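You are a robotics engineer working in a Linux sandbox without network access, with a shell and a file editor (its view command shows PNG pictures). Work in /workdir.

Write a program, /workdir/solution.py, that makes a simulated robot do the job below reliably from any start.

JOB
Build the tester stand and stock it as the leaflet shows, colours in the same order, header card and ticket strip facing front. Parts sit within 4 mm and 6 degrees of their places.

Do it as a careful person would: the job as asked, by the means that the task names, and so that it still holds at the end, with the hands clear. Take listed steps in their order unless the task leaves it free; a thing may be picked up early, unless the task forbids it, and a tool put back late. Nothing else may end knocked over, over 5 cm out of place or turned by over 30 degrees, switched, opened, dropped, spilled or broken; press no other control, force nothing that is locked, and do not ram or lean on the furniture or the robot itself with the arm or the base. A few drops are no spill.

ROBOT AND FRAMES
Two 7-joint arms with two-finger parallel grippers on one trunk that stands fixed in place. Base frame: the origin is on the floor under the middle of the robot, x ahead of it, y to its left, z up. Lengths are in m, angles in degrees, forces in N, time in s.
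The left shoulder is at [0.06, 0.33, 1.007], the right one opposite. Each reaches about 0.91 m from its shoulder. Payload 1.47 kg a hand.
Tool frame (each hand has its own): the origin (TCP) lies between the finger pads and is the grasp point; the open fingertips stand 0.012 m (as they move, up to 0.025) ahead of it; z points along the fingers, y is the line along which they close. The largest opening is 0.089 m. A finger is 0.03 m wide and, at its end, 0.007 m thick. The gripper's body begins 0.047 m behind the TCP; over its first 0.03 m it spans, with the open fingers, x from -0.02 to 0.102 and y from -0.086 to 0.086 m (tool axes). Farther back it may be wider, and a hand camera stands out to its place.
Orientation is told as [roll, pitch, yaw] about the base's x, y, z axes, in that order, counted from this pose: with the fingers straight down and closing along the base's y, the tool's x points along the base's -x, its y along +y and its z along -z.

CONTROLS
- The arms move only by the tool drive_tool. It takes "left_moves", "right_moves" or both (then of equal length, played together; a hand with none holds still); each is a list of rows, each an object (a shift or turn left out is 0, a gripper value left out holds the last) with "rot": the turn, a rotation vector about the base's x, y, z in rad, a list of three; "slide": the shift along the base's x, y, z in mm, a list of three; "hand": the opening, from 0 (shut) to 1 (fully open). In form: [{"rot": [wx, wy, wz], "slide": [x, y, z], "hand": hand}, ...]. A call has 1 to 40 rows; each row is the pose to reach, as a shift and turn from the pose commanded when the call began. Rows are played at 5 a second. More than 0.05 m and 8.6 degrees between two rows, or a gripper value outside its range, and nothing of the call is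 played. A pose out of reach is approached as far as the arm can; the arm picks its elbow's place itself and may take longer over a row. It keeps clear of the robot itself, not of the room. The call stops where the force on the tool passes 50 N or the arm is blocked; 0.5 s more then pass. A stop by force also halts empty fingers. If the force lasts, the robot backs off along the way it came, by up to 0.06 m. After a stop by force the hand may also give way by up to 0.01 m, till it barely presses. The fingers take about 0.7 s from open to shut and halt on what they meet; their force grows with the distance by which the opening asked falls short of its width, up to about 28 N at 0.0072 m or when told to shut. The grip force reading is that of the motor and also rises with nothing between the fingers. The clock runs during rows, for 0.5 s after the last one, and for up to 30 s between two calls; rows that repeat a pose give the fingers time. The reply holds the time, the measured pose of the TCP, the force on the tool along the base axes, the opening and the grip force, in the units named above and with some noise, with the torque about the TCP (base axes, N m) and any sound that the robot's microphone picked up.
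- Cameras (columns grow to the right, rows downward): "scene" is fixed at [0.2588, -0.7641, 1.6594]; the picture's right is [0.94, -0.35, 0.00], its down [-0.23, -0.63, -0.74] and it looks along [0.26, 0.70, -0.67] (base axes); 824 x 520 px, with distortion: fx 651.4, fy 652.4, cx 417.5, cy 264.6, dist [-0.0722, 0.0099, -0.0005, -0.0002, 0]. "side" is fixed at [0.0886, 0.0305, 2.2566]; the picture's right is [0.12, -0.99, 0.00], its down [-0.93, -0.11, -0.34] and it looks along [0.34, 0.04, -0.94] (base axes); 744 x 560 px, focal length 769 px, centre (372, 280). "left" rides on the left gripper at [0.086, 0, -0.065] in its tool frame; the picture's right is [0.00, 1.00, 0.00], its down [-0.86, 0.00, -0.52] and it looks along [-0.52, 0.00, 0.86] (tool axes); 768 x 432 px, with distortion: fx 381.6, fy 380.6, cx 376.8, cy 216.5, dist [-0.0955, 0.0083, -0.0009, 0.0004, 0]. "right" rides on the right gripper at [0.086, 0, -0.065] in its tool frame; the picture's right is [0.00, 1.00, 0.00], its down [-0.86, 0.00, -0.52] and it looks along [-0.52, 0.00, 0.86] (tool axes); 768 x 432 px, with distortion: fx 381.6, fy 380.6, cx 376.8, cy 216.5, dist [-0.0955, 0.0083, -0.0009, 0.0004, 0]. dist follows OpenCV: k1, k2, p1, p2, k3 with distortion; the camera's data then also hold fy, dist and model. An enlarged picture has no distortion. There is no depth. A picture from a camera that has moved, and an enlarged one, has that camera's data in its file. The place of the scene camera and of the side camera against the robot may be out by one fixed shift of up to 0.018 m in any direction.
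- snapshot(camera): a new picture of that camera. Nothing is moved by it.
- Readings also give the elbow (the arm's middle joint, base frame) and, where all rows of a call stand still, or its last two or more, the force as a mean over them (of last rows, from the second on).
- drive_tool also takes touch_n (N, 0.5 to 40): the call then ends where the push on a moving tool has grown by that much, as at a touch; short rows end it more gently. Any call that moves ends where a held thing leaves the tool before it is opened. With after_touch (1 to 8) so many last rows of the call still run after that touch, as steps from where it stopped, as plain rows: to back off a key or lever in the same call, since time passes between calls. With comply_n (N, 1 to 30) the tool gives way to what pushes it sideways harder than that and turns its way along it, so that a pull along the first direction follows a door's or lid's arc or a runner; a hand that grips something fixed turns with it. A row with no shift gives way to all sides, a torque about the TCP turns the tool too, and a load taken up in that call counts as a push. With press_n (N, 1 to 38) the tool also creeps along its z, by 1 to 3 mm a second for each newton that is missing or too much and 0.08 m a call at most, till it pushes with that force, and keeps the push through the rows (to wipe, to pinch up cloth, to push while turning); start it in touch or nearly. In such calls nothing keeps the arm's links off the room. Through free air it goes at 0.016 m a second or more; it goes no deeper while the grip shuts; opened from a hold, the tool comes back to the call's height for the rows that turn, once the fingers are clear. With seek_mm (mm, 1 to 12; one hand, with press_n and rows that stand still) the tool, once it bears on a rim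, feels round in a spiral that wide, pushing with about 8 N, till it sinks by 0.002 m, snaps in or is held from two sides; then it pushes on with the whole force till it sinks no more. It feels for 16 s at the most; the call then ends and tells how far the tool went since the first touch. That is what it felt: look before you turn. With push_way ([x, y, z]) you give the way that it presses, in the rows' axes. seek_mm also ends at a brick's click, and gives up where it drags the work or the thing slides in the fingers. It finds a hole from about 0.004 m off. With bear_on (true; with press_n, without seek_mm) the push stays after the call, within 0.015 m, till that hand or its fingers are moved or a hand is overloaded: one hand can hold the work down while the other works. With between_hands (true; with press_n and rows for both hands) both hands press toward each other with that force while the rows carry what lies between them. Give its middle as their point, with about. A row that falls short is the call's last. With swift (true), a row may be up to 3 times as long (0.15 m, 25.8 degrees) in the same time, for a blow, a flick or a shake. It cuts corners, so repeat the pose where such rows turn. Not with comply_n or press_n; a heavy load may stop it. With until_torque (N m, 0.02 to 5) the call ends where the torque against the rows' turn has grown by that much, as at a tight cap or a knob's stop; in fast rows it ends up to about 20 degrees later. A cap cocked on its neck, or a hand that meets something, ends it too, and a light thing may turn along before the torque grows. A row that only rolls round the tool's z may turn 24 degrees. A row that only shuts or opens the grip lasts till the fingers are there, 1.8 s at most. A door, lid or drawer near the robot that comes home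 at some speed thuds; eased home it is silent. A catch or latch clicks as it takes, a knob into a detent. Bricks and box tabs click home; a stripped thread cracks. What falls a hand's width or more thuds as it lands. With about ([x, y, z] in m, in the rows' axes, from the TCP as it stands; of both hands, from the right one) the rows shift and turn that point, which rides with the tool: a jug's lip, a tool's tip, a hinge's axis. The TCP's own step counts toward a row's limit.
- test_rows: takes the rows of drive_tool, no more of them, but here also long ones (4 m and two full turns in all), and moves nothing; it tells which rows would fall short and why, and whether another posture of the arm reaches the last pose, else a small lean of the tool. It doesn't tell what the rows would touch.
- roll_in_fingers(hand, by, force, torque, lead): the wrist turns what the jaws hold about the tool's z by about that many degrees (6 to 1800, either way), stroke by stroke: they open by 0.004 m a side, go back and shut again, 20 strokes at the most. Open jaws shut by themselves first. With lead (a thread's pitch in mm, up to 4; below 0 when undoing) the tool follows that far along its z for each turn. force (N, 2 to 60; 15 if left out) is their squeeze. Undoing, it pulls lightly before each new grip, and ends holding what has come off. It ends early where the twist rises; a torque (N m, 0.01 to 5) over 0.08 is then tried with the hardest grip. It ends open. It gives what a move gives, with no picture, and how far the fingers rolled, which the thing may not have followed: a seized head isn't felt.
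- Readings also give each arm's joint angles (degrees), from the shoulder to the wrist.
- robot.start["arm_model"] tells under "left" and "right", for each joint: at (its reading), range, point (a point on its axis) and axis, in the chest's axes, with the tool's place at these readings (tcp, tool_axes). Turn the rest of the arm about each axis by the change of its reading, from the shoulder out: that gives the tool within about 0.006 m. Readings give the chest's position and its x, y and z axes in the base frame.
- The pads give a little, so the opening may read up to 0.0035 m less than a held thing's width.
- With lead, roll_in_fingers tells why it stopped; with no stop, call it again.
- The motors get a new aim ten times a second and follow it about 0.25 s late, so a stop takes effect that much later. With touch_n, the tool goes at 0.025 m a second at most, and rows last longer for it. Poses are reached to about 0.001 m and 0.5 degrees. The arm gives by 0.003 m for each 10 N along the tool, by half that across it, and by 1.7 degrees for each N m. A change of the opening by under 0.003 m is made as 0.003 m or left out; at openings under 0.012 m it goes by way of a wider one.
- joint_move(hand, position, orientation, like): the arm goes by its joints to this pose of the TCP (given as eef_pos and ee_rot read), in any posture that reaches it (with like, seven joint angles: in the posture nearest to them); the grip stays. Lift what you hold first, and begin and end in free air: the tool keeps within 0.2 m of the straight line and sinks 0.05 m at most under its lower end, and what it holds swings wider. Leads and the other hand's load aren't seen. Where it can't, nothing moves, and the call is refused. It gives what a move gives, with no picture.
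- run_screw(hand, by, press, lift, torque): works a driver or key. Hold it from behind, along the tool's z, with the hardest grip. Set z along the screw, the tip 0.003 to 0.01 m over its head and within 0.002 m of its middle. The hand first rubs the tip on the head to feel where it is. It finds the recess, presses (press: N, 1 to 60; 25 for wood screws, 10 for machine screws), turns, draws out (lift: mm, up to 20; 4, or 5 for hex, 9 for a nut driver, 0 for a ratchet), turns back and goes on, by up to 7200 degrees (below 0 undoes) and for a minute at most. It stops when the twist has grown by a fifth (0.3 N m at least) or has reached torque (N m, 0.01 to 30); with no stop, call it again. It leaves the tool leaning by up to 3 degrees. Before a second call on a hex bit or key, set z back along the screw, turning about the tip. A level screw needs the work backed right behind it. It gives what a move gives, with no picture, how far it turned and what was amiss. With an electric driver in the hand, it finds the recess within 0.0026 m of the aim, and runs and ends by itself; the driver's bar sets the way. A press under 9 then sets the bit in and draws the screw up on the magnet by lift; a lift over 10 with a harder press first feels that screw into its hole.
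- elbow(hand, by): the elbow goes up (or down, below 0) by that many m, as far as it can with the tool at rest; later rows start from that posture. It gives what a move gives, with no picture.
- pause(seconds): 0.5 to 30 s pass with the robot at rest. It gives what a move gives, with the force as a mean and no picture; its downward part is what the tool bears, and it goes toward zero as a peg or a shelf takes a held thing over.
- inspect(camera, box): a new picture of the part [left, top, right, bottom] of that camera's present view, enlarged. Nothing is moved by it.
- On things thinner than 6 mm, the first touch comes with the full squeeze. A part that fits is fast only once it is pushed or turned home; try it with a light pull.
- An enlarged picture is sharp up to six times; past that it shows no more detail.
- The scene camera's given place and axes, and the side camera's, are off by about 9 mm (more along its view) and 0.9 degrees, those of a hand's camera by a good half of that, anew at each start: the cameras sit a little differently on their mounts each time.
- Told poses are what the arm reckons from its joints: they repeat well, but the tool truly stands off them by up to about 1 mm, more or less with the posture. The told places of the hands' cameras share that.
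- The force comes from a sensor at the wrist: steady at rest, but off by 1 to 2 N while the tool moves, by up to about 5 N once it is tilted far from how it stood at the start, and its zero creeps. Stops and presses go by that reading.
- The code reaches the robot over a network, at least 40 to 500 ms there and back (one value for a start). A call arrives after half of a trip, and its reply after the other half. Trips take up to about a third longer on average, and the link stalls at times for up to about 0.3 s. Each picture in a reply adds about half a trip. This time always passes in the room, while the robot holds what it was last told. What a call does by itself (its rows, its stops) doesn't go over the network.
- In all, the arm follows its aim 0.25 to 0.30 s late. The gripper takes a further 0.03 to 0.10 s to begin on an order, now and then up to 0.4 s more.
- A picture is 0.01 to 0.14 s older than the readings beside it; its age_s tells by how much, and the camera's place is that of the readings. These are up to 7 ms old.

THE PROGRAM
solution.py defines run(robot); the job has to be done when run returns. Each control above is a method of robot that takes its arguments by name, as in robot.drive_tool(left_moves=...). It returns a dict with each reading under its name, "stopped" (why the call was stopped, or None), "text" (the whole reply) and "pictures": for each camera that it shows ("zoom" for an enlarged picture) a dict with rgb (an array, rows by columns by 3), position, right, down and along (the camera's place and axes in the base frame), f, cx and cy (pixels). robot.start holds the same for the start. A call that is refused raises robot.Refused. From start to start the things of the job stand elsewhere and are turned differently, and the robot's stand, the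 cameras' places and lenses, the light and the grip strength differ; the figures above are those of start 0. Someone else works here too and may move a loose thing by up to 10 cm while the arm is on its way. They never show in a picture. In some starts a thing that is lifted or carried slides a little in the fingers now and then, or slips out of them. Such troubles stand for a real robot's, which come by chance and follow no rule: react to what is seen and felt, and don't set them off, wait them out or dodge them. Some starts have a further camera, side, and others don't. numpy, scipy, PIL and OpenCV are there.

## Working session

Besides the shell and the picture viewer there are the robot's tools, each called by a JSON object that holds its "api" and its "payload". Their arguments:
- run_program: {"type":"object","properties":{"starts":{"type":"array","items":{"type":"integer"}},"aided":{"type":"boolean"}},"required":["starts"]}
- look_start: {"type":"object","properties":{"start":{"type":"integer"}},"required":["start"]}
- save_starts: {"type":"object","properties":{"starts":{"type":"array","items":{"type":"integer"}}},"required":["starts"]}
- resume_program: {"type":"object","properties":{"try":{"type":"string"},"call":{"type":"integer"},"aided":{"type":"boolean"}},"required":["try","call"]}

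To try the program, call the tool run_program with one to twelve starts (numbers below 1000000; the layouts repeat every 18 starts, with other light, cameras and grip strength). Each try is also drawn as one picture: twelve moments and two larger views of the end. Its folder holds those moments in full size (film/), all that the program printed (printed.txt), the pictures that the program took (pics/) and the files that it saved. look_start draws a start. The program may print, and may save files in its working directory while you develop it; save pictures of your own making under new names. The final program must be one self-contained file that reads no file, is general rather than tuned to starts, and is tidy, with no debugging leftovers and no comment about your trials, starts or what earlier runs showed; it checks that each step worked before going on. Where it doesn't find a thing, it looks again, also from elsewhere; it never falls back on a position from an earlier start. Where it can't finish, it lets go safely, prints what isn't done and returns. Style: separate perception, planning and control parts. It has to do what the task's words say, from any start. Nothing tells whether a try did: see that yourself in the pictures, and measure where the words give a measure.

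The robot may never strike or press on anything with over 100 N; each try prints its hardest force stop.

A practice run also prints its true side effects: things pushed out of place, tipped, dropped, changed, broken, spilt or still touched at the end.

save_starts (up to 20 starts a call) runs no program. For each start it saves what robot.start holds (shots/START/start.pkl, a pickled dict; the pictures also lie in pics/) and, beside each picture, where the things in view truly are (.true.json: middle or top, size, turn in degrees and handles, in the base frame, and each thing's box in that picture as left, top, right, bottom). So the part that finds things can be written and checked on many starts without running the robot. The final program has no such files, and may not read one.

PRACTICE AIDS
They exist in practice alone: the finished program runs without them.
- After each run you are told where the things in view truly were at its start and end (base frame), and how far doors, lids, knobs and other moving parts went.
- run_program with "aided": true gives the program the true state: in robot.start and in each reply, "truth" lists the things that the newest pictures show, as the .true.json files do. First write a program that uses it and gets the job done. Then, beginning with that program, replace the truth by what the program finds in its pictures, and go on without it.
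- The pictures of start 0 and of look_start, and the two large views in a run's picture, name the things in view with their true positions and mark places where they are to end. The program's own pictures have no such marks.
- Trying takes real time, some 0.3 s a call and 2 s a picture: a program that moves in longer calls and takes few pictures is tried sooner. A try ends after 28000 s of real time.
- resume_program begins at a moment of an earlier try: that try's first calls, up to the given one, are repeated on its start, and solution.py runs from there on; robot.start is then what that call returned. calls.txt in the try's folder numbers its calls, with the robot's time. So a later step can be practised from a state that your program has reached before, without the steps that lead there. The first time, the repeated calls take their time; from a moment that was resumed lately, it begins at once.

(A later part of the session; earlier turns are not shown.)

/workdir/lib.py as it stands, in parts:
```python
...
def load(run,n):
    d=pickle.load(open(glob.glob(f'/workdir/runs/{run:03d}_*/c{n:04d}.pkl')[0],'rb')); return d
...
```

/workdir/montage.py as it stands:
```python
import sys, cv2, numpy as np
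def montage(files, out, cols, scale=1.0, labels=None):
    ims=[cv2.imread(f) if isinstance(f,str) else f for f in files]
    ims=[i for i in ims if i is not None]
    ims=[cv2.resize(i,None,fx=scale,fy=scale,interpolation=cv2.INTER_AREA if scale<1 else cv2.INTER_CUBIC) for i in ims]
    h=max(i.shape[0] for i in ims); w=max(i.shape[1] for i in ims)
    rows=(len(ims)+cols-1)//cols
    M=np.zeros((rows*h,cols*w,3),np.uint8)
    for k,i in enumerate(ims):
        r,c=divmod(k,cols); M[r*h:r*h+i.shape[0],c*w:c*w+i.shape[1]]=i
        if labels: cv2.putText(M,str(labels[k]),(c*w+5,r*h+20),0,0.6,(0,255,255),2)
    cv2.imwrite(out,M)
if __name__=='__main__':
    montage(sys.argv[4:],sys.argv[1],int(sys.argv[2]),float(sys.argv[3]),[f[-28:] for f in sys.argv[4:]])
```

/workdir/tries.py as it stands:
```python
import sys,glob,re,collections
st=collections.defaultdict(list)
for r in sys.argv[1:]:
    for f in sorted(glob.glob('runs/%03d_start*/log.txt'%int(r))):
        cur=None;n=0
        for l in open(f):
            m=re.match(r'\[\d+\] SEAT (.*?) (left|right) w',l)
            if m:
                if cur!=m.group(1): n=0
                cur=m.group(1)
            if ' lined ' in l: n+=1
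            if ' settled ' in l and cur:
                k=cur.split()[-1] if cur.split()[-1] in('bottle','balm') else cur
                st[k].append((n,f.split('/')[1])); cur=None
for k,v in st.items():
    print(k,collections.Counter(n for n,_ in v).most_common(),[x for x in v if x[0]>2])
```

```bash
cd /workdir; cat src/00_head* src/10_geo* ; grep -n "FULL_LEAN" -B3 -A22 src/45_routes*; cat devhook.py sumry.sh fl.sh lib.py; python3 - <<'E'
import pickle
o=pickle.load(open('t47.pkl','rb'))
for t,r,run,st,n in sorted(o,key=lambda x:(x[0],x[1][0] if x[1] else 99)):
    if r and t!=0: print(t,run,st,n,' '.join('%.2f'%x for x in r[:7]))
E
```

```text
"""Builds the tester stand and stocks it as its leaflet shows.

Perception fits models of the parts to the pictures of the hands' cameras, planning chooses grasps and
free paths among them, and control moves the arms. The job runs through the leaflet's steps: it measures
each part in the hand against the stand, lowers it by touch and checks its seat before going on.
"""

import itertools
from dataclasses import dataclass, replace
from functools import cached_property, lru_cache

import cv2
import numpy as np
from scipy.ndimage import gaussian_filter1d
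from scipy.spatial.transform import Rotation

# ======================================================================================
# Geometry (all lengths in mm, poses as 4 x 4 matrices)
# ======================================================================================

X, Y, Z = np.eye(3)


def unit(v):
    v = np.asarray(v, float)
    return v / np.maximum(np.linalg.norm(v, axis=-1, keepdims=True), 1e-12)


def frame(rotation=np.eye(3), origin=(0, 0, 0)):
    pose = np.eye(4)
    pose[:3, :3], pose[:3, 3] = rotation, origin
    return pose


def shift(x=0.0, y=0.0, z=0.0):
    return frame(origin=(x, y, z))


def turn(axis, degrees):
    return frame(Rotation.from_rotvec(np.radians(degrees) * unit(axis)).as_matrix())


def flat(x, y, z, yaw):
    """An upright pose at this place."""
    return shift(x, y, z) @ turn(Z, yaw)


def inverse(pose):
    return np.linalg.inv(pose)


def carry(pose, points):
    return np.asarray(points, float) @ pose[:3, :3].T + pose[:3, 3]


def twisted(pose, slide, rotvec, centre):
    """The pose after a turn about a point and a shift, both given in base axes."""
    rotation = Rotation.from_rotvec(rotvec).as_matrix()
    return frame(rotation, centre - rotation @ centre + slide) @ pose


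def rotvec_between(start, goal):
    return Rotation.from_matrix(goal[:3, :3] @ start[:3, :3].T).as_rotvec()


def angle_between(start, goal):
    return np.degrees(np.linalg.norm(rotvec_between(start, goal)))


def distance(a, b):
    return np.linalg.norm(a[:3, 3] - b[:3, 3])


def between(start, goal, share):
    return twisted(start, share * (goal[:3, 3] - start[:3, 3]), share * rotvec_between(start, goal), start[:3, 3])


def nearest_on(poses, pose):
    """The pose on a line of poses that is nearest to this one."""
    line = [between(a, b, share) for a, b in zip(poses, poses[1:]) for share in np.linspace(0, 1, 12)]
    return min(line, key=lambda other: distance(other, pose))


def yaw_of(pose):
    return np.degrees(np.arctan2(pose[1, 0], pose[0, 0]))


def tilt_of(pose):
    return np.degrees(np.arccos(np.clip(pose[2, 2], -1, 1)))


def wrap(degrees, period=360.0):
    return (degrees + period / 2) % period - period / 2


def ring(count):
    angles = np.linspace(0, 2 * np.pi, count, endpoint=False)
    return np.stack([np.cos(angles), np.sin(angles), 0 * angles], 1)


def spots(low, high, pitch):
    """The middles of equal stretches, about a pitch long, from low to high."""
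    return np.linspace(low, high, 2 * max(1, round((high - low) / pitch)) + 1)[1::2]


121-    place, (_, lean, height) = scene.place_of(part), scene.top_edge(part)
122-    tips = place @ shift(0, lean - 4, height) @ turn(X, 9)
123-    poses = [tips @ tool_pose((0, 0, fingertip_reach(0)), yaw) for yaw in (0, 180)]
124:    return min(poses, key=lambda pose: strain(arm.shoulder, pose)), -np.sign(lean) * FULL_LEAN * place[:3, 1]
125-
126-
127-def choose_grasp(scene, part, arms):
128-    """The grasp that suits both where the part is and where it goes; None if there is none."""
129-    options = []
130-    for grip, arm in itertools.product([*part.grips, *part.rescues], arms):
131-        poses = [part.pose @ turn(Z, angle) for angle in part.turns]
132-        poses = [pose for pose in poses if lean_of(pose @ grip.hold) < MOST_LEAN]
133-        cost = placing_cost(scene, part, grip, arm) if poses else np.inf
134-        for pose in poses:
135-            for rank, approach in enumerate(approaches(pose, grip)):
136-                tool = pose @ approach
137-                effort = rank + strain(arm.shoulder, tool, raised(tool, STRAIGHT_IN)) + (lean_of(tool) / 20) ** 2 / 2
138-                effort += abs(winding(arm.shoulder, tool) - winding(arm.shoulder, scene.release_of(part) @ grip.hold)) / 300
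139-                options.append((cost + effort + abs(pose[1, 3] - arm.shoulder[1]) / 200, Grasp(arm, pose, grip, approach)))
140-    return roomiest(scene, part, options)
141-
142-
143-def choose_meeting(scene, giver, taker):
144-    """How the taker can grip what the giver holds from a side at right angles to the giver's: the part's pose
145-    in the giver's hand (among those that look alike), its pose in the air and the grip. None if it can't."""
146-    part, options = giver.held, []
# appended to development builds only
import pickle as _pk, os as _os, time as _tm, traceback as _tb
_LOG=open('log.txt','w'); _RAW=open('raw.txt','w'); _META=open('meta.pkl','wb')
def log(*a): print('[%d]'%_count[0],*a,file=_LOG,flush=True)
np.set_printoptions(precision=2,suppress=True,linewidth=170)
def keep(name,obj): _pk.dump(obj,open(name+'.pkl','wb'))
_call=Rig.call; _count=[0]; _job=[None]; _truth={}; _npic=[0]
def _state():
    j=_job[0]
    if j is None: return None
    s=j.scene
    return dict(poses={b.name:b.pose for b in [s.plinth]+s.parts},built=[p.name for p in s.built],fixtures={n:b.pose for n,b in s.fixtures.items()},
                held={a.side:a.held and a.held.name for a in j.rig.arms},in_hand={a.side:a.in_hand for a in j.rig.arms},white={a.side:a.white for a in j.rig.arms},
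                mount={a.side:a.mount for a in j.rig.arms},aim={a.side:a.aim for a in j.rig.arms})
def _logged(self,control,**kw):
    before=_state()
    r=_call(self,control,**kw); _count[0]+=1
    if control not in('snapshot','inspect'):
        print('#',_count[0],control,{k:(len(v),v[-1]) if k.endswith('moves') else v for k,v in kw.items()},file=_RAW); print(r['text'].split('truth')[0][:1500],file=_RAW,flush=True)
        extra=[l for l in r['text'].split('truth')[0].split('\n') if l and not l.startswith(('t:','left_','right_','chest','left joints','right joints','stopped in row')) or l.startswith('stopped in row') and 'as much as was asked' not in l]
        if extra: log('   >>',' | '.join(extra)[:260])
    T=r.get('truth') or []
    if isinstance(T,dict): T=T.get('things',[])
    rec=dict(n=_count[0],control=control,state=before,readings={k:v for k,v in self.readings.items() if k not in('pictures','text','arm_model','truth')},truth=T)
    if r.get('pictures'):
        _truth['now']=T; rec['k']=_npic[0]; _npic[0]+=1; rec['side']=kw['camera']
        rec['picture']={k:v for k,v in next(iter(r['pictures'].values())).items() if k!='rgb'}
    _pk.dump(rec,_META); _META.flush()
    return r
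Rig.call=_logged
_init=Job.__init__
def _init2(self,robot): _init(self,robot); _job[0]=self
Job.__init__=_init2
_TN={'plinth':'plinth','riser':'riser','left side':'stand side','right side':'stand side','low shelf':'small-hole','high shelf':'large-hole','ticket strip':'strip','header card':'header'}
def vs_truth(b):
    key=_TN.get(b.name) or b.name.replace(' bottle',' tester').replace(' balm',' lip')
    c=[t for t in _truth.get('now',[]) if key in t['name']]
    if not c or b.pose is None: return ''
    t=min(c,key=lambda t:np.linalg.norm(1000*np.array(t['centre'])-b.middle()))
    return 'T[%.1f %.1f %.1f] t%s'%(*(b.middle()-1000*np.array(t['centre'])),t['tilt'])
def wrap_method(cls,name,before=None,after=None):
    f=getattr(cls,name)
    def g(self,*a,**k):
        if before: before(self,*a,**k)
        r=f(self,*a,**k)
        if after: after(self,r,*a,**k)
        return r
    setattr(cls,name,g)
def six(p): return '[%.1f %.1f %.1f|%.1f %.1f %.1f]'%(*p[:3,3],*np.degrees(Rotation.from_matrix(p[:3,:3]).as_rotvec()))
_last={}
def _gauged(L,r,arm,part,*a,**k):
    s=L.scene; ih=''; share=_last['sh'][part.name]
    if arm.held: ih='dh '+six(inverse(_last['ih'])@arm.in_hand)
    log('  gauge'+'*'*bool(k.get('thorough')),part.name,'off',six(inverse(s.place_of(part))@part.pose),'share %.2f/%.2f'%(share,_last['sh']['plinth']),ih,'ds %.1f'%distance(_last['pl'],s.plinth.pose),vs_truth(part),'w%.1f'%arm.opening)
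def _pre(L,arm,*a,**k): _last['ih']=arm.in_hand; _last['pl']=L.scene.plinth.pose
wrap_method(Lookout,'gauge',_pre,_gauged)
wrap_method(Job,'pick',lambda j,p,*a,**k:log('PICK',p.name,None if p.pose is None else p.pose[:3,3].round(1),'t',j.rig.readings['t']))
wrap_method(Job,'seat',lambda j,a,p,*r,**k:log('SEAT',p.name,a.side,'w%.1f'%a.opening,'hand',six(a.in_hand)))
wrap_method(Job,'recover',lambda j,s,n:log('RECOVER',s and s.name,n))
wrap_method(Job,'set_down',lambda j,a:log('SETDOWN',a.held.name))
wrap_method(Lookout,'revise',lambda L,p:log('  revise',np.round(p)))
wrap_method(Lookout,'search_table',lambda L:log('  search_table',[p.name for p in L.scene.lost()]))
wrap_method(Lookout,'note_mounts',None,lambda j,r,*a,**k:log('calibrated',[six(a.mount) for a in j.rig.arms],'table %.2f'%j.scene.table))
wrap_method(Lookout,'survey',None,lambda j,r:log('survey',[(p.name,None) for p in j.scene.parts if p.pose is None]))
wrap_method(Arm,'feel_to',None,lambda a,r,g,*x,**k:r and log('  touch',a.side,'short by',(a.pose[:3,3]-g[:3,3]).round(2),a.reading('wrist_force')))
wrap_method(Job,'line_up',None,lambda j,r,a,p,n:log('  lined',six(inverse(j.scene.place_of(p))@p.pose)))
wrap_method(Search,'polish',None,lambda s,r,*a,**k:_last.__setitem__('merit',r[1]))
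wrap_method(Search,'find',None,lambda s,r,p,st,lv,*a,**k:_last.setdefault('finds',[]).append('%.2f'%r[1]))
def wrap_function(name,after,before=None):
    f=globals()[name]
    def g(*a,**k):
        b=before(*a,**k) if before else None
        r=f(*a,**k); after(r,b,*a,**k); return r
    globals()[name]=g
wrap_function('confirm',lambda r,old,s,p,v,*a,**k:(len(v)==1 or not r) and log('  confirm',p.name,r,'m%.2f'%_last['merit'],six(inverse(old)@p.pose),vs_truth(p)),lambda s,p,*a,**k:p.pose)
wrap_function('seek',lambda r,b,s,p,se,ar,fallen:(fallen or p.pose is None) and log('  seek',p.name,_last['finds'],None if p.pose is None else '%s tilt %.0f yaw %.0f'%(p.middle().round(),tilt_of(p.pose),yaw_of(p.pose)),vs_truth(p)),lambda *a:_last.__setitem__('finds',[]))
wrap_function('seek_stand',lambda r,old,s,v:log('  stand',r,six(inverse(old)@s.plinth.pose),vs_truth(s.plinth)),lambda s,v:s.plinth.pose)
wrap_function('refit_stand',lambda r,b,*a,**k:_last.__setitem__('sh',r))
wrap_function('settled',lambda r,b,s,p,v,l:log('  settled',p.name,r,'m%.2f'%_last['merit'],'off',six(inverse(s.plinth.pose@p.seat)@p.pose),'home',s.is_home(p),vs_truth(p)))
wrap_method(Job,'right_up',lambda j,p:log('RIGHT_UP'))
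wrap_method(Job,'hand_over',lambda j,a:log('HAND_OVER',a.side,a.held.name,'w%.1f'%a.opening),lambda j,r,a:log('  handed','w%.1f'%r.opening,r.reading('wrist_force')))
wrap_method(Lookout,'gauge_in_air',_pre,lambda L,r,a,p:log('  in air dh',six(inverse(_last['ih'])@a.in_hand),vs_truth(p),'lean %.0f'%tilt_of(p.pose),a.reading('joint angles'),L.rig.other(a).reading('joint angles')))
wrap_method(Job,'clasp',None,lambda j,r,a,p,g:lean_of(g.hold)>50 and log('  clasp','w%.1f'%a.opening,a.reading('wrist_force'),vs_truth(p)))
wrap_method(Job,'bring_plinth',None,lambda j,r:log('brought',_last.get('sh'),vs_truth(j.scene.plinth)))
wrap_method(Lookout,'faults',lambda j:log('FAULTS?'),lambda j,r:log('faults',[p.name for p in r]))
wrap_function('ink_on',lambda r,b,p,*a:log('  ink',p.name,r))
_Tinit=Trouble.__init__
def _T2(self,*a): _Tinit(self,*a); log('!! TROUBLE',*a)
Trouble.__init__=_T2
_run=run
def run(robot):
    try: _run(robot); log('END t',_job[0].rig.readings['t'],'cpu %.0f'%_tm.process_time(),'MB',__import__('resource').getrusage(0).ru_maxrss//1024)
    except Exception: log('CRASH',_tb.format_exc())
#!/bin/bash
for f in runs/$(printf %03d $1)_start*/log.txt; do echo "$(echo $f | cut -d/ -f2) strip: $(grep 'settled ticket\|RIGHT_UP' $f | sed -E 's/.*RIGHT_UP/R/; s/.*off \[[^|]*\|([^ ]*) .*(t[0-9]+)$/\1:\2/; s/.*off \[[^|]*\|([^ ]*) .*/\1/' | tr '\n' ' ') $(grep -o "faults \[.*" $f | tr '\n' ' ') $(grep -o 'END.*\|CRASH' $f)"; done
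python3 tries.py $1
#!/bin/bash
# fl.sh run start from-pattern [n]
sed -n "/$3/,\$p" runs/$(printf %03d $1)_start$2/log.txt | grep -v '^  File\|^    \|^ *~\|^ *\^\|Traceback\|lined\|  gauge \|  stand True\|  revise\|RECOVER' | head -${4:-40} | cut -c1-${5:-200}
"""offline: exec the source parts"""
import glob,pickle,sys,os
for _f in sorted(glob.glob('/workdir/src/*.py')):
    exec(compile(open(_f).read(),_f,'exec'))
np.set_printoptions(precision=2,suppress=True,linewidth=160)
def overlay(view,bodies,others=(),s=2,reach=3,gain=1.3,box=None):
    im=(255*(view.rgb[...,::-1]/255)**(1/gain)).astype(np.uint8)
    im=cv2.resize(im,None,fx=s,fy=s,interpolation=cv2.INTER_CUBIC)
    for b in bodies:
        P,n,c=visible_edges(view,b,list(bodies)+list(others))
        if not len(P): continue
        off=find_edges(view,P,n,c,reach); uv=(view.project(P)+.5)*s-.5
        for q,o in zip(uv,off):
            col=(255,0,255) if np.isnan(o) else (0,255,0) if abs(o)<.5 else (0,255,255) if abs(o)<1 else (0,0,255)
            cv2.circle(im,(int(q[0]*16),int(q[1]*16)),14,col,-1,cv2.LINE_AA,4)
    if box: im=im[int(box[1]*s):int(box[3]*s),int(box[0]*s):int(box[2]*s)]
    return im
from montage import montage
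def load(run,n):
    d=pickle.load(open(glob.glob(f'/workdir/runs/{run:03d}_*/c{n:04d}.pkl')[0],'rb')); return d
def toolof(rd,side): return frame(Rotation.from_euler('xyz',rd[side+'_ee_rot'],degrees=True).as_matrix()@FINGERS_DOWN,1000*np.array(rd[side+'_eef_pos']))
def loadview(run,n,side=None,mount=None):
    d=load(run,n); name,pic=next(iter(d['pictures'].items())); rd=d['readings']
    if side is None: side=min(('left','right'),key=lambda s:np.linalg.norm(np.array(rd[s+'_eef_pos'])-pic['position']))
    v=View(pic,(d['mount'][side] if mount is None else mount) if name in('left','right','zoom') else np.eye(4)); v.side=side; v.data=d; v.tool=toolof(rd,side)
    v.blockers=[Body(s+' hand',gripper_shape(1000*rd[s+'_width']),toolof(rd,s)) for s in('left','right')]
    return v
def calls(run): return sorted(int(f[-8:-4]) for f in glob.glob(f'/workdir/runs/{run:03d}_*/c[0-9]*.pkl'))
def bgr(v): return v.rgb[...,::-1].astype(np.uint8).copy()
def rundir(run,start): return f'/workdir/runs/{run:03d}_start{start}'
def views_of(run,start,mount=None):
    out=[]
    for f in sorted(glob.glob(rundir(run,start)+'/c[0-9]*.pkl')):
        out.append(view_from(f,mount))
    return out
def view_from(f,mount=None):
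    d=pickle.load(open(f,'rb')); name,pic=next(iter(d['pictures'].items())); rd=d['readings']
    side=min(('left','right'),key=lambda s:np.linalg.norm(np.array(rd[s+'_eef_pos'])-pic['position']))
    v=View(pic,(d['mount'][side] if mount is None else mount[side])); v.side=side; v.data=d; v.tool=toolof(rd,side); v.n=int(f[-8:-4])
    v.blockers=[Body(s+' hand',gripper_shape(1000*rd[s+'_width']),toolof(rd,s)) for s in('left','right')]
    return v
def true_bodies(start):
    import json
    T={}
    for f in glob.glob(f'/workdir/shots/{start%18}/pics/*.true.json'):
        for t in json.load(open(f))['things']: T[(t['name'],round(t['centre'][1],2))]=t
    out=[]
    for (n,_),t in T.items():
        c=1000*np.array(t['centre']); pose=flat(c[0],c[1],1000*t['foot_top_z'][0],t['yaw'])
        if 'plinth' in n: b=Body('plinth',plinth_shape(),pose)
        elif 'side' in n: b=Body('side%d'%len(out),side_shape(),pose@turn(Z,-90))
        elif 'riser' in n: b=Body('riser',block_shape(180,34,33,'wood',20),pose)
        elif 'small' in n: b=Body('low shelf',shelf_shape(21.7),pose)
        elif 'large' in n: b=Body('high shelf',shelf_shape(28),pose)
        elif 'header' in n: b=Body('header',header_shape(),pose)
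        elif 'strip' in n: b=Body('strip',block_shape(120,4,32,'gold',12),pose)
        elif 'bottle' in n: b=Body(n.split()[0]+' bottle',bottle_shape(n.split()[0]),pose)
        else: b=Body(n.split()[0]+' balm',balm_shape(n.split()[0]),pose)
        out.append(b)
    return out
def meta(run,start):
    out=[]
    with open(rundir(run,start)+'/meta.pkl','rb') as f:
        while True:
            try: out.append(pickle.load(f))
            except Exception: break
    return out
def picfiles(run,start): return [f for f in sorted(glob.glob(rundir(run,start)+'/pics/*.png'),key=lambda f:int(os.path.basename(f).split('_')[0])) if not os.path.basename(f).startswith('000_')]
def scene_at(rec):
    st=rec['state']; sc=Scene(); sc.parts=parts_in_order(COLOURS)
    for b in [sc.plinth]+sc.parts: b.pose=st['poses'].get(b.name)
    sc.built=[sc.named(n) for n in st['built']]
    for n,p in st['fixtures'].items(): sc.fixtures[n]=Body(n,{'parts tray':parts_tray_shape,'stock tray':stock_tray_shape,'leaflet':leaflet_shape}[n](),p)
    return sc
def view_at(run,start,n,M=None):
    M=M or meta(run,start); rec=[r for r in M if r['n']==n][0]; st=rec['state']; rd=rec['readings']; side=rec['side']
    rgb=cv2.imread(picfiles(run,start)[rec['k']])[...,::-1]
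    v=View(dict(rec['picture'],rgb=rgb),st['mount'].get(side,np.eye(4)),st['white'].get(side)); v.rec=rec; v.side=side; v.n=n
    if side in('left','right'): v.tool=toolof(rd,side)
    v.blockers=[Body(s+' hand',gripper_shape(round(1000*rd[s+'_width'])),toolof(rd,s)) for s in('left','right')]
    return v
def show(run,start,ns,out='view/a.png',cols=2,over=True,s=1):
    M=meta(run,start); ims=[]
    for n in ns:
        v=view_at(run,start,n,M); later=[r for r in M if r['n']>n and 'k' not in r]; sc=scene_at(later[0] if later else v.rec)
        im=overlay(v,sc.things(),s=s) if over else bgr(v)
        if im.shape[0]>500*s: im=cv2.resize(im,None,fx=500*s/im.shape[0],fy=500*s/im.shape[0],interpolation=cv2.INTER_AREA)
        ims.append(im)
    montage(ims,out,cols,1.0,ns)
def regauge(run,start,n,name,reaches=(3,1.5,1),M=None):
    """n: number of the second picture of a gauge"""
    M=M or meta(run,start); V=[view_at(run,start,k,M) for k in (n-1,n)]; sc=scene_at(V[0].rec); part=sc.named(name)
    held=V[0].rec['state']['held'][V[0].side]
    sh=refit_stand(sc,V,reaches,part,V[0].tool@shift(z=PAD_MIDDLE) if held else None)
    return sc,part,V,sh
def crop(v,part,things,pad=25,h=480,over=True):
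    px=v.project(part.corners()); lo=np.clip(px.min(0)-pad,0,v.size); hi=np.clip(px.max(0)+pad,0,v.size); s=h/(hi[1]-lo[1])
    s=min(s,760/(hi[0]-lo[0]))
    return overlay(v,things if over else [],s=s,box=(*lo,*hi),gain=1.2)
5 27 80 432 -1.69 0.80 0.03 -4.70 29.00 10.71 1.00
6 29 90 435 -1.90 0.72 -0.03 -4.00 29.00 8.61 1.00
7 28 100 451 -2.05 0.77 0.00 -4.30 28.00 8.94 1.00
7 21 14 430 -1.98 0.84 0.07 -5.00 29.00 8.79 1.00
7 26 65 482 -1.17 0.96 -0.04 -4.30 27.00 6.88 1.00
8 30 114 525 -3.04 0.81 0.01 -4.90 31.00 11.97 1.00
8 26 63 428 -2.99 0.77 0.03 -4.50 29.00 12.51 1.00
8 24 0 679 -2.95 0.71 -0.07 -4.80 27.00 12.44 1.00
8 26 73 458 -2.95 0.78 -0.00 -5.20 30.00 11.27 1.00
8 27 59 450 -2.79 0.74 -0.01 -4.30 29.00 11.04 1.00
8 23 40 455 -2.78 0.83 0.10 -4.90 27.00 11.78 1.00
8 23 51 422 -2.75 0.68 -0.04 -4.20 26.00 10.33 1.00
8 26 70 464 -2.74 0.70 -0.10 -4.20 26.00 10.73 1.00
8 24 6 242 -2.72 0.84 0.02 -5.40 26.00 11.18 1.00
8 30 110 444 -2.72 0.79 0.00 -4.90 28.00 10.87 1.00
8 25 6 745 -2.72 0.82 0.06 -4.00 27.00 10.94 1.00
8 28 96 423 -2.72 0.69 -0.07 -4.40 27.00 10.89 1.00
8 30 112 423 -2.71 0.76 0.02 -4.40 28.00 10.15 1.00
8 28 103 459 -2.71 0.79 0.01 -4.00 31.00 11.37 1.00
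8 29 103 427 -2.69 0.78 0.01 -4.60 28.00 10.93 1.00
8 27 83 435 -2.68 0.72 -0.02 -5.00 27.00 11.22 1.00
8 23 46 474 -2.68 0.67 -0.05 -4.70 38.00 11.20 1.00
8 27 77 427 -2.66 1.17 0.10 -4.60 28.00 10.10 1.00
8 29 93 481 -2.66 0.82 0.06 -4.60 30.00 10.66 1.00
8 23 36 432 -2.64 0.70 -0.02 -4.20 27.00 9.47 1.00
8 28 92 430 -2.60 0.77 -0.04 -4.90 28.00 10.34 1.00
8 26 66 427 -2.59 0.80 0.04 -5.10 30.00 11.79 1.00
8 26 68 427 -2.58 0.82 0.07 -5.00 28.00 12.33 1.00
8 25 13 1104 -2.58 0.69 -0.06 -4.30 30.00 10.77 1.00
8 29 92 428 -2.55 0.74 -0.04 -4.50 29.00 10.24 1.00
8 26 71 419 -2.53 0.82 0.05 -4.80 27.00 10.63 1.00
8 28 92 451 -2.49 0.76 -0.05 -4.10 31.00 9.92 1.00
8 30 113 426 -2.46 0.84 0.03 -4.50 29.00 11.79 1.00
8 28 92 508 -2.43 0.75 -0.06 -3.80 30.00 10.25 1.00
8 30 113 433 -2.41 0.82 0.02 -4.30 33.00 11.32 1.00
8 27 54 453 -2.41 0.80 -0.04 -5.00 28.00 9.69 1.00
8 23 42 427 -2.40 0.80 0.02 -4.00 29.00 10.11 1.00
8 21 3 449 -2.37 0.82 0.05 -4.60 29.00 11.48 1.00
8 28 91 439 -2.36 0.84 -0.03 -4.30 26.00 9.48 1.00
8 28 92 437 -2.33 0.77 -0.04 -4.50 31.00 9.50 1.00
8 24 8 240 -2.32 0.81 -0.03 -4.40 28.00 11.57 1.00
8 29 87 437 -2.30 0.90 0.05 -4.70 27.00 9.79 1.00
8 21 12 440 -2.28 0.99 0.03 -5.30 28.00 9.47 1.00
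8 26 54 572 -2.28 0.72 -0.05 -3.80 25.00 9.14 1.00
8 30 111 433 -2.26 0.80 0.05 -5.40 29.00 10.02 1.00
8 21 5 426 -2.26 0.77 0.02 -4.80 27.00 10.33 1.00
8 29 89 428 -2.23 0.92 -0.04 -4.90 27.00 9.31 1.00
8 28 93 482 -2.21 0.82 0.01 -4.90 28.00 9.38 1.00
8 23 53 442 -2.20 0.87 0.11 -4.50 27.00 9.59 1.00
8 28 92 444 -2.18 0.74 -0.05 -4.30 31.00 9.31 1.00
8 23 49 512 -2.17 0.83 0.00 -4.70 29.00 9.14 1.00
8 21 7 456 -2.14 0.75 -0.04 -5.00 26.00 9.79 1.00
8 30 115 440 -2.10 0.70 -0.08 -4.00 27.00 9.23 1.00
8 23 52 418 -2.10 0.93 0.13 -5.00 27.00 9.61 1.00
8 23 51 429 -2.09 0.71 -0.06 -3.90 31.00 9.29 1.00
8 27 86 469 -1.97 1.01 0.03 -4.50 28.00 8.87 1.00
8 24 0 698 -1.95 1.04 -0.07 -5.20 32.00 8.56 1.00
8 29 97 454 -1.93 1.22 0.02 -4.70 26.00 8.76 1.00
8 23 44 436 -1.87 1.05 0.12 -5.00 28.00 8.73 1.00
8 21 11 439 -1.86 1.02 0.02 -4.10 29.00 8.48 1.00
8 28 88 456 -1.76 0.89 0.03 -4.50 29.00 8.76 1.00
8 30 116 426 -1.68 0.76 -0.09 -4.20 28.00 8.56 1.00
8 29 94 421 -1.61 0.91 0.04 -4.80 30.00 8.30 1.00
8 23 37 431 -1.38 0.83 0.07 -4.60 27.00 8.48 1.00
8 24 0 729 -1.34 0.81 -0.07 -5.40 32.00 8.04 1.00
8 24 4 250 -1.34 1.26 0.08 -4.80 28.00 7.79 1.00
8 27 74 438 -1.20 0.88 -0.06 -5.10 29.00 7.85 1.00
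8 30 117 435 -0.91 0.74 -0.02 -5.70 29.00 7.61 1.00
8 21 9 439 -0.61 0.81 0.03 -5.80 28.00 6.75 1.00
8 26 56 442 -0.60 0.77 -0.01 -6.50 28.00 7.71 1.00
8 27 65 452 -0.60 0.76 -0.04 -5.50 28.00 7.21 1.00
8 25 4 573 -0.58 0.95 0.14 -5.10 29.00 7.61 1.00
8 21 2 445 -0.48 0.87 0.07 -5.10 26.00 7.02 1.00
8 24 15 207 0.16 0.76 -0.06 -5.50 26.00 5.83 1.00
8 24 15 216 0.17 0.75 -0.08 -5.50 31.00 5.90 1.00
8 25 15 609 0.26 0.74 0.00 -6.60 26.00 5.97 1.00
8 30 117 452 3.87 0.78 -0.08 -3.60 32.00 5.75 1.00
8 30 114 539 3.99 0.88 -0.02 -4.20 34.00 10.74 1.00
8 30 112 438 4.24 0.93 -0.02 -3.20 32.00 8.15 1.00
```

```bash
cd /workdir; grep -n "def parts_in_order" -A45 src/25_parts*; grep -n "FULL_LEAN" src/*; sed -n 112,125p src/45_routes*; grep -n "^CUES" -A14 src/*; grep -n "def sample" -A8 src/*; python3 - <<'E'
import pickle
o=pickle.load(open('t47.pkl','rb'))
print([(run,st,'%.1f@%.0f'%(r[0],r[5])) for t,r,run,st,n in sorted(o,key=lambda x:(x[0],x[1][0] if x[1] else 99)) if r and t==0])
E
```

```text
200:def parts_in_order(colours):
201-    """The leaflet's steps 2 to 6, with the stock's colours from left to right."""
202-    def on_sides(y, z):
203-        return ("left side", (-SIDE_X, y, z)), ("right side", (SIDE_X, y, z))
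204-
205-    def along(xs, zs):
206-        return [(x, 0, z) for z in zs for x in xs]
207-
208-    ends, across, round_about = (0, 180), (90, 270), tuple(range(0, 360, 15))
209-    on_face, on_flank = (turn(X, -90), turn(X, 90)), (turn(Y, 90), turn(Y, -90))
210-    parts = [Part("riser", block_shape(180, 34, 33, "wood", 22), shift(0, 22, 12), 6,
211-                  grips(along((0, 40, -40), (16, 24)), ends, 34), ends)]
212-    side_grips = grips([(0, 14, 50)], across, 6) + grips([(0, -32, 22)], across, 6, (20, -20))
213-    side_rescues = (lying_grips([(0, -32, 25)], 4, 50, on_flank, across, 4)
214-                    + lying_grips([(0, 24, 62)], 4, 64, on_flank, ends, 4)
215-                    + lying_grips([(0, 48, 96)], 4, 16, on_flank, ends, 4))
216-    parts += [Part(name, side_shape(), shift(x, 6, 6), 12, side_grips, falls=on_flank, rescues=side_rescues)
217-              for name, x in (("right side", SIDE_X), ("left side", -SIDE_X))]
218-    parts += [Part(name, shelf_shape(hole), shift(0, y, z), 12, grips(along((0, 30, -30), (deep, 1)), ends, 42), ends,
219-                   on_sides(y, z + 12), rests=(0, 4, 20))
220-              for name, hole, y, z, deep in (("low shelf", 21.7, -26, 44, -5.5), ("high shelf", 28, 22, 78, -9))]
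221-    stock = list(zip(colours, HOLES))[::-1]
222-    parts += [Part(colour + " bottle", bottle_shape(colour), shift(x, 22, 45), 39, grips([(0, 0, 69)], ends, 20),
223-                   round_about, anchors=(("high shelf", (x, 22, 84)),), falls=on_face[:1],
224-                   rescues=lying_grips(along([0], (30, 18, 40)), 7, 26, on_flank[:1], ends, 5), rests=(0, 4, 6))
225-              for colour, x in stock]
226-    clear_of_neighbour, clear_of_shelf = shift(z=5), shift(0, 0.5, 5.5) @ turn(X, 9)
227-    parts += [Part(colour + " balm", balm_shape(colour), shift(x, -26, 18), 27, grips([(0, 0, 51)], [90], 19.5),
228-                   round_about, anchors=(("low shelf", (x, -26, 50)),), falls=on_face[:1],
229-                   rescues=lying_grips(along([0], (22, 12)), 6, 19.5, on_flank[:1], ends, 4), rests=(0, 4, 6),
230-                   poise=clear_of_neighbour)
231-              for colour, x in stock]
232-    parts += [Part("ticket strip", block_shape(120, 4, 32, "gold", 14), shift(0, -60, 6), 6.8,
233-                   grips(along((0, 30, -30), [18]), ends, 4), falls=on_face[:1],
234-                   rescues=lying_grips(along((43, -43, 20, -20), [16]), 3, 32, on_face, ends, 4),
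235-                   poise=clear_of_shelf, printed=True),
236-              Part("header card", header_shape(), shift(0, 55.1, 86), 32, grips(along((0, 35, -35), [58]), ends, 4),
237-                   anchors=on_sides(55.1, 118), falls=on_face[:1],
238-                   rescues=lying_grips(along((45, -45, 20, -20, 75, -75), [40]), 3, 80, on_face, ends, 4), printed=True)]
239-    return parts
240-
241-
src/25_parts.py:7:FULL_LEAN = 4.7  # how far the ticket strip's top goes aside when it tips in its slot
src/38_scene.py:75:        tipped = abs(self.top_edge(part)[1]) > 0.4 * FULL_LEAN or tilt_of(off) >= 4.5
src/45_routes.py:124:    return min(poses, key=lambda pose: strain(arm.shoulder, pose)), -np.sign(lean) * FULL_LEAN * place[:3, 1]

def release_spare(scene, arm):
    """How much wider the fingers open to let go, given the room beside them."""
    return 8 if clearance([hand_at(arm.opening + 8)], arm.pose, scene.stand(), scene.table, 1) > 0 else 4


def righting_move(scene, part, arm):
    """The pose in which the shut fingertips meet the top edge of a plate that leans in its slot, and the way
    that draws it upright. The hand keeps to the front, clear of the shelf."""
    place, (_, lean, height) = scene.place_of(part), scene.top_edge(part)
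    tips = place @ shift(0, lean - 4, height) @ turn(X, 9)
    poses = [tips @ tool_pose((0, 0, fingertip_reach(0)), yaw) for yaw in (0, 180)]
    return min(poses, key=lambda pose: strain(arm.shoulder, pose)), -np.sign(lean) * FULL_LEAN * place[:3, 1]

src/20_shapes.py:6:CUES = {
src/20_shapes.py-7-    "white": (0.33, 0.34, 0.33), "teal": (-1.0, 0.4, 0.45), "wood": (1.0, -0.3, -0.7), "gold": (0.5, 0.4, -0.9),
src/20_shapes.py-8-    "red": (1.0, -0.6, -0.4), "yellow": (0.5, 0.4, -0.9), "green": (-0.5, 1.0, -0.5), "blue": (-0.9, 0.0, 0.9),
src/20_shapes.py-9-    "purple": (0.3, -1.0, 0.7),
src/20_shapes.py-10-}
src/20_shapes.py-11-
src/20_shapes.py-12-
src/20_shapes.py-13-def rows_of(*fields):
src/20_shapes.py-14-    return np.stack(np.broadcast_arrays(*fields), 1).astype(float)
src/20_shapes.py-15-
src/20_shapes.py-16-
src/20_shapes.py-17-class Shape:
src/20_shapes.py-18-    """Convex solids (for hiding and clearance), the edges by which a camera measures them, and for
src/20_shapes.py-19-    finding them: skin (points and their areas as normals, by colour) and halo (points just outside)."""
src/20_shapes.py-20-
src/30_vision.py:119:def sample(image, pixels):
src/30_vision.py-120-    """Bilinear values of an image at an array of pixels (rows x columns x 2)."""
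src/30_vision.py-121-    parts = [cv2.remap(image, part.astype(np.float32), None, cv2.INTER_LINEAR, borderMode=cv2.BORDER_REPLICATE)
src/30_vision.py-122-             for part in np.array_split(pixels, len(pixels) // 30000 + 1)]
src/30_vision.py-123-    return np.concatenate(parts)
src/30_vision.py-124-
src/30_vision.py-125-
src/30_vision.py-126-def visible_edges(view, body, others):
src/30_vision.py-127-    """The body's edge points that this view shows: (points, outward normals in the picture, cues)."""
[(30, 112, '0.3@10'), (30, 117, '0.5@7'), (30, 117, '0.6@11'), (30, 111, '0.6@9'), (21, 9, '0.7@6'), (30, 114, '0.7@11'), (27, 54, '0.7@9'), (29, 90, '0.8@7'), (30, 114, '0.8@10'), (30, 116, '0.8@8'), (23, 36, '0.8@9'), (27, 86, '0.8@9'), (21, 12, '0.8@9'), (27, 65, '0.8@7'), (29, 89, '0.8@8'), (28, 100, '0.8@9'), (26, 66, '0.8@10'), (21, 14, '0.9@7'), (23, 49, '0.9@8'), (29, 97, '0.9@8'), (29, 103, '0.9@10'), (27, 59, '0.9@11'), (26, 54, '0.9@8'), (28, 96, '0.9@10'), (25, 15, '0.9@6'), (27, 74, '0.9@7'), (24, 0, '0.9@8'), (29, 87, '0.9@9'), (27, 83, '0.9@10'), (26, 73, '1.0@9'), (26, 70, '1.0@10'), (21, 11, '1.0@9'), (24, 6, '1.0@11'), (26, 68, '1.0@12'), (29, 94, '1.0@8'), (29, 93, '1.0@10'), (21, 7, '1.0@9'), (30, 110, '1.1@10'), (27, 77, '1.1@9'), (27, 80, '1.1@10'), (30, 112, '1.1@8'), (26, 65, '1.1@7'), (30, 115, '1.1@9'), (23, 40, '1.1@11'), (21, 2, '1.1@7'), (23, 37, '1.1@9'), (26, 63, '1.1@11'), (23, 44, '1.1@8'), (29, 92, '1.1@10'), (26, 56, '1.2@7'), (28, 88, '1.2@9'), (28, 91, '1.2@9'), (23, 52, '1.2@9'), (25, 6, '1.2@10'), (21, 5, '1.2@10'), (25, 13, '1.2@10'), (23, 51, '1.2@10'), (21, 3, '1.2@10'), (30, 113, '1.3@11'), (23, 46, '1.3@11'), (23, 53, '1.4@10'), (26, 71, '1.4@10'), (23, 42, '1.4@9'), (24, 4, '1.4@8'), (24, 8, '1.5@12'), (25, 4, '1.6@8')]
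```

```bash
cd /workdir; cat src/50_control* src/55_moving*
```

```text
# ======================================================================================
# Control: the arms, the grippers and their cameras
# ======================================================================================

TOUCH = 4.5


class Trouble(Exception):
    """A step did not work."""


class Arm:
    """One arm: its readings, the pose last commanded (aim), what it holds and its camera."""

    def __init__(self, rig, side):
        self.rig, self.side, self.sign = rig, side, 1 if side == "left" else -1
        self.shoulder = np.array([60.0, 330.0 * self.sign, 1007.0])
        self.aim, self.readings_in_aim = self.pose, 1
        self.held, self.in_hand, self.hold, self.held_width = None, None, None, 0.0
        self.mount, self.white = np.eye(4), None
        self.lens = View(rig.readings["pictures"][side])
        self.camera = inverse(self.pose) @ self.lens.told

    def reading(self, name):
        return self.rig.readings[f"{self.side}_{name}"]

    @property
    def pose(self):
        rotation = Rotation.from_euler("xyz", self.reading("ee_rot"), degrees=True).as_matrix()
        return frame(rotation @ FINGERS_DOWN, 1000 * np.array(self.reading("eef_pos")))

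    @property
    def opening(self):
        return 1000 * self.reading("width")

    def body(self):
        return Body(self.side + " hand", gripper_shape(round(self.opening)), self.pose)

    def winding(self):
        """How far the wrist is wound, with the sign that its last joint shows near the stop."""
        joint = self.reading("joint angles")[6] * self.sign
        return joint + wrap(winding(self.shoulder, self.aim) - joint)

    def note_hold(self, part):
        """From now on the part moves with the hand (None: nothing does)."""
        self.held, self.in_hand = part, None if part is None else inverse(self.pose) @ part.pose

    def take(self, body, hold, width):
        """Shut the fingers on a body of this width."""
        self.grip(0)
        if not -3.6 < self.opening - width < 3.0 or self.opening < 1 or distance(self.pose, self.aim) > 5:
            raise Trouble(f"the {body.name} was missed")
        self.note_hold(body)
        self.hold, self.held_width = hold, self.opening

    def let_go(self, spare):
        self.note_hold(None)
        self.grip(self.opening + spare)

    def check_hold(self, stopped=None):
        if self.held is not None and (self.opening < self.held_width - 2 or "left the tool" in (stopped or "")):
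            name = self.held.name
            self.note_hold(None)
            raise Trouble(f"the {name} slipped out of the fingers")

    def _row(self, pose, opening):
        row = {"slide": (pose[:3, 3] - self.aim[:3, 3]).tolist(), "rot": rotvec_between(self.aim, pose).tolist()}
        if opening is not None:
            row["hand"] = float(np.clip(opening / FULL_OPENING, 0, 1))
        return row

    def play(self, poses, opening=None, leeway=0.0, **options):
        """Run through these poses, one a row, to within the leeway of the last.
        Returns why it was stopped early, or None."""
        goal, stopped, short = poses[-1], None, False
        while poses and not stopped and not short:
            count = 1
            while count < min(len(poses), 40) and angle_between(self.aim, poses[count]) < 170:
                count += 1
            batch, poses = poses[:count], poses[count:]
            rows = {self.side + "_moves": [self._row(pose, opening) for pose in batch]}
            stopped = self.rig.call("drive_tool", **rows, **options)["stopped"]
            pressed, resting = "press_n" in options, batch[-1] is self.aim
            off_aim = distance(self.pose, batch[-1]) > 5 or angle_between(self.pose, batch[-1]) > 3
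            short = off_aim and not (stopped or pressed or resting)
            if stopped and "touch_n" in options:
                self.aim, self.readings_in_aim = nearest_on([self.aim] + batch, self.pose), 2
            elif stopped or short or pressed:
                self.aim, self.readings_in_aim = self.pose, 1
            else:
                self.aim = batch[-1]
        if self.held is not None:
            self.held.pose = self.pose @ self.in_hand
        for arm in self.rig.arms:
            arm.check_hold(stopped if arm is self else None)
        if short and distance(self.pose, goal) >= leeway:
            raise Trouble(f"the {self.side} arm fell short")
        return stopped

    def line_to(self, *goals, step=40.0):
        poses, start, wound = [], self.aim, self.winding()
        for goal in goals:
            leg, wound = path(self.shoulder, start, goal, wound, step)
            poses, start = poses + leg, goal
        return poses + [start]

    def move(self, *goals, opening=None, step=40.0):
        """Go through free air, in straight lines, to each of the goals. A wide open hand is out to look, and
        may stop a little short. The joints stick a little, so the tool scatters round the commanded pose;
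        the mean of the readings keeps the aim true to that."""
        looking = self.held is None and (opening or self.opening) > FULL_OPENING - 3
        stopped = self.play(self.line_to(*goals, step=step), opening, leeway=30 * looking)
        if stopped:
            raise Trouble(f"the {self.side} arm was stopped: {stopped}")
        self.readings_in_aim = min(self.readings_in_aim + 1, 8)
        self.aim = between(self.aim, self.pose, 1 / self.readings_in_aim)

    def feel_to(self, *goals, force=TOUCH, step=5.0):
        """Go slowly to each of the goals; returns whether a touch ended the move."""
        return bool(self.play(self.line_to(*goals, step=step), touch_n=force))

    def grip(self, opening):
        self.play([self.aim], opening)

    def aim_at(self, points, pad):
        return self.look(self.box_round(points, pad))

    def box_round(self, points, pad):
        """The part of the camera's view (left, top, right, bottom) that shows the points and a pad (mm) round them."""
        self.lens.pose = self.pose @ self.camera @ self.mount
        pixels, pad = self.lens.project(points), pad * self.lens.scale_at(points).mean()
        return np.clip([pixels.min(0) - pad, pixels.max(0) + pad], 0, self.lens.size).ravel()

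    def look(self, box=None):
        """A picture of the hand's camera, or an enlarged part of its view."""
        if box is None:
            picture = self.rig.call("snapshot", camera=self.side)["pictures"][self.side]
        else:
            picture = self.rig.call("inspect", camera=self.side, box=[int(edge) for edge in box])["pictures"]["zoom"]
        view = View(picture, self.mount, self.white)
        view.blockers = [arm.body() for arm in self.rig.arms]
        return view


class Rig:
    """The robot with its latest readings."""

    def __init__(self, robot):
        self.robot, self.readings = robot, robot.start
        self.arms = self.left, self.right = Arm(self, "left"), Arm(self, "right")

    def other(self, arm):
        return self.right if arm is self.left else self.left

    def holder(self):
        return next((arm for arm in self.arms if arm.held is not None), None)

    def call(self, control, **arguments):
        try:
            reply = getattr(self.robot, control)(**arguments)
        except self.robot.Refused as refusal:
            raise Trouble(f"{control} was refused: {refusal}") from refusal
        if "left_eef_pos" in reply:
            self.readings = reply
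        return reply




def overview(y, x=560):
    """High over the table, with the camera looking about straight down."""
    return tool_pose((x, y, 1080), 180, -40)


class Mover:
    """Moves the arms round everything that is known."""

    def __init__(self, rig, scene):
        self.rig, self.scene = rig, scene

    def travel(self, arm, goal, opening=None):
        load = [hand_at(max(arm.opening, opening or 0))]
        load += [arm.held.at(arm.in_hand)] if arm.held else []
        waypoints = route(arm, goal, load, self.scene.obstacles(arm.held) + [self.rig.other(arm).body()], self.scene.table)
        if waypoints is None:
            raise Trouble(f"there is no free way for the {arm.side} hand")
        if opening is not None and opening > arm.opening + 3 and len(waypoints) > 1:
            arm.move(waypoints.pop(0))
        arm.move(*waypoints, opening=opening)

    def park(self, arm, beyond=0.0):
        """Take the hand out to its own side, well beyond this y."""
        y = arm.sign * np.clip(arm.sign * beyond + 260, 380, 620)
        if arm.held:
            goal = tool_pose((450, y, 980), swing_and_yaw(arm.aim)[1])
            if distance(arm.aim, goal) > 5:
                self.travel(arm, goal if strain(arm.shoulder, goal) < 1 else tool_pose(goal[:3, 3], -90 * arm.sign))
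        elif distance(arm.aim, overview(y)) > 5:
            self.travel(arm, overview(y), FULL_OPENING)

    def make_room(self, arm, place):
        """Get the other hand out of the way if it is near this place or beyond it."""
        other = self.rig.other(arm)
        if other.sign * (other.aim[1, 3] - place[1]) < 200:
            self.park(other, place[1])

    def withdraw(self, arm):
        """Lift the hand gently out of whatever it is at."""
        if arm.held is None and 1 < arm.opening < 75 and arm.reading("gripper_force") > 5:
            arm.grip(arm.opening + 10)
        load = [hand_at(arm.opening)] + ([arm.held.at(arm.in_hand)] if arm.held else [])
        for _ in range(4):
            if clearance(load, arm.aim, self.scene.obstacles(arm.held), self.scene.table + 60) >= MARGIN:
                return
            arm.feel_to(within_reach(arm.shoulder, raised(arm.aim, 35), FULL_STRETCH), force=12)

    def get_clear(self):
        """Lift both hands and take them out to their sides. One may have to go before the other can."""
        for last in (False, True):
            for arm in sorted(self.rig.arms, key=lambda arm: -arm.sign * arm.aim[1, 3]):
                try:
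                    self.withdraw(arm)
                    self.park(arm)
                except Trouble:
                    if last:
                        raise
```

```bash
cd /workdir; cp -r src src_v5; sed -n 1,62p src/25_parts.py; grep -n "^class Part" -B2 -A28 src/25_parts.py; cat ed.py; grep -n "def raised" -A6 src/*
```

```text
# Part frames: x along the stand (to the right as seen from its front), y to the back, z up from the foot.
COLOURS = ("red", "yellow", "green", "blue", "purple")
HOLES = np.arange(-2, 3) * 36.0
SIDE_X = 102.0
TRAY_RIM = 16.0
PAD_THICKNESS = 7.0
FULL_LEAN = 4.7  # how far the ticket strip's top goes aside when it tips in its slot
PARTS_TRAY_FRONT = -97.0
LEAFLET_DOT_HEIGHT, LEAFLET_DOT_PITCH = 52.0, 13.75
SIDE_OUTLINE = [(-56, 0), (56, 0), (56, 112), (51.4, 112), (51.4, 92), (46.8, 92), (46.8, 112), (40, 112), (40, 72),
                (24, 72), (24, 84), (8, 84), (8, 72), (-8, 72), (-8, 38), (-24, 38), (-24, 50), (-40, 50), (-40, 38),
                (-56, 38)]


def block_shape(length, depth, height, colour, pitch):
    shape, x, y = Shape(colour), length / 2, depth / 2
    shape.painted_box((-x, -y, 0), (x, y, height), pitch)
    shape.prism([(-x, -y, 0), (x, -y, 0), (x, y, 0), (-x, y, 0)], height * Z)
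    return shape


def plinth_shape():
    shape = block_shape(240, 140, 18, "teal", 40)
    for x in (-SIDE_X, SIDE_X):
        shape.opening((x - 3.6, x + 3.6), (-50.6, 62.6), 18, 12)
    shape.opening((-60.8, 60.8), (-62.7, -57.3), 18, 12)
    shape.opening((-90.8, 90.8), (4.2, 39.8), 18, 6)
    return shape


def side_shape():
    shape = Shape("wood")
    shape.prism([(-3, y, z) for y, z in SIDE_OUTLINE], 6 * X)
    for (front, back), (low, high) in (((-56, -8), (0, 38)), ((-40, -24), (38, 50)), ((-8, 56), (0, 72)),
                                       ((8, 24), (72, 84)), ((40, 56), (72, 112))):
        shape.painted_box((-3, front, low), (3, back, high), 20)
    return shape


def shelf_shape(hole):
    shape = Shape("white")
    shape.box((-116, -21, 0), (116, 21, 6))
    shape.prism([(-116, -21, 0), (116, -21, 0), (116, 21, 0), (-116, 21, 0)], 6 * Z)
    for z, face in ((6, Z), (0, -Z)):
        rails = [(x, y, z) for x in spots(-116, 116, 22) for y in (-17, 17)]
        webs = [(x + sign * (hole / 2 + 2), 0, z) for x in HOLES for sign in (-1, 1)]
        shape.paint("white", rails + webs, 250 * face)
        for x in HOLES:
            shape.circle((x, 0, z), hole / 2, face, "white", 6)
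    for x in (-SIDE_X, SIDE_X):
        shape.opening((x - 4.05, x + 4.05), (-8.85, 8.85), 6, 6)
    return shape


def header_shape():
    shape = Shape("teal")
    notches = [(x + dx, z) for x in (-SIDE_X, SIDE_X) for dx, z in ((-3.5, 0), (-3.5, 12), (3.5, 12), (3.5, 0))]
    shape.prism([(x, 2, z) for x, z in [(-116, 0)] + notches + [(116, 0), (116, 80), (-116, 80)]], -4 * Y)
    shape.painted_box((-116, -2, 0), (116, 2, 80), 26)
    return shape


171-
172-@dataclass(eq=False)
173:class Part(Body):
174-    """A body that goes on the stand.
175-
176-    seat: its pose in the plinth's frame; poise: its pose, from there, when it is let go;
177-    entry: how far above that it meets its guides; anchors: (name, point in the plinth's frame) of the
178-    parts that guide it; turns: the yaws under which it stays the same; falls: the ways it can lie
179-    when it has fallen over, and rescues: the grips on it then; rests: the heights above the
180-    table that it may stand at; stood: its pose when it last stood upright; misses: how often it caught
181-    on its guides."""
182-
183-    name: str
184-    shape: Shape
185-    seat: np.ndarray
186-    entry: float
187-    grips: list
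188-    turns: tuple = (0,)
189-    anchors: tuple = ()
190-    falls: tuple = ()
191-    rescues: tuple = ()
192-    rests: tuple = (0, 4)
193-    poise: np.ndarray = None
194-    printed: bool = False
195-    pose: np.ndarray = None
196-    stood: np.ndarray = None
197-    misses: int = 0
198-
199-
200-def parts_in_order(colours):
201-    """The leaflet's steps 2 to 6, with the stock's colours from left to right."""
def sub(f,a,b):
    f='/workdir/src/'+f if '/' not in f else f
    s=open(f).read(); assert s.count(a)==1,(f,a,s.count(a)); open(f,'w').write(s.replace(a,b))
def cut(f,a,b,new):
    """replace from the start of a up to the start of b (None: the end)"""
    f='/workdir/src/'+f if '/' not in f else f
    s=open(f).read(); assert s.count(a)==1,(f,a,s.count(a)); i=s.index(a); j=len(s) if b is None else s.index(b,i+1)
    open(f,'w').write(s[:i]+new+s[j:])
src/40_planning.py:29:def raised(tool, by):
src/40_planning.py-30-    """The tool's pose moved up within the plane of its fingers."""
src/40_planning.py-31-    closing = tool[:3, 1]
src/40_planning.py-32-    return shift(*by * unit(Z - closing[2] * closing)) @ tool
src/40_planning.py-33-
src/40_planning.py-34-
src/40_planning.py-35-def swing_and_yaw(pose):
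```

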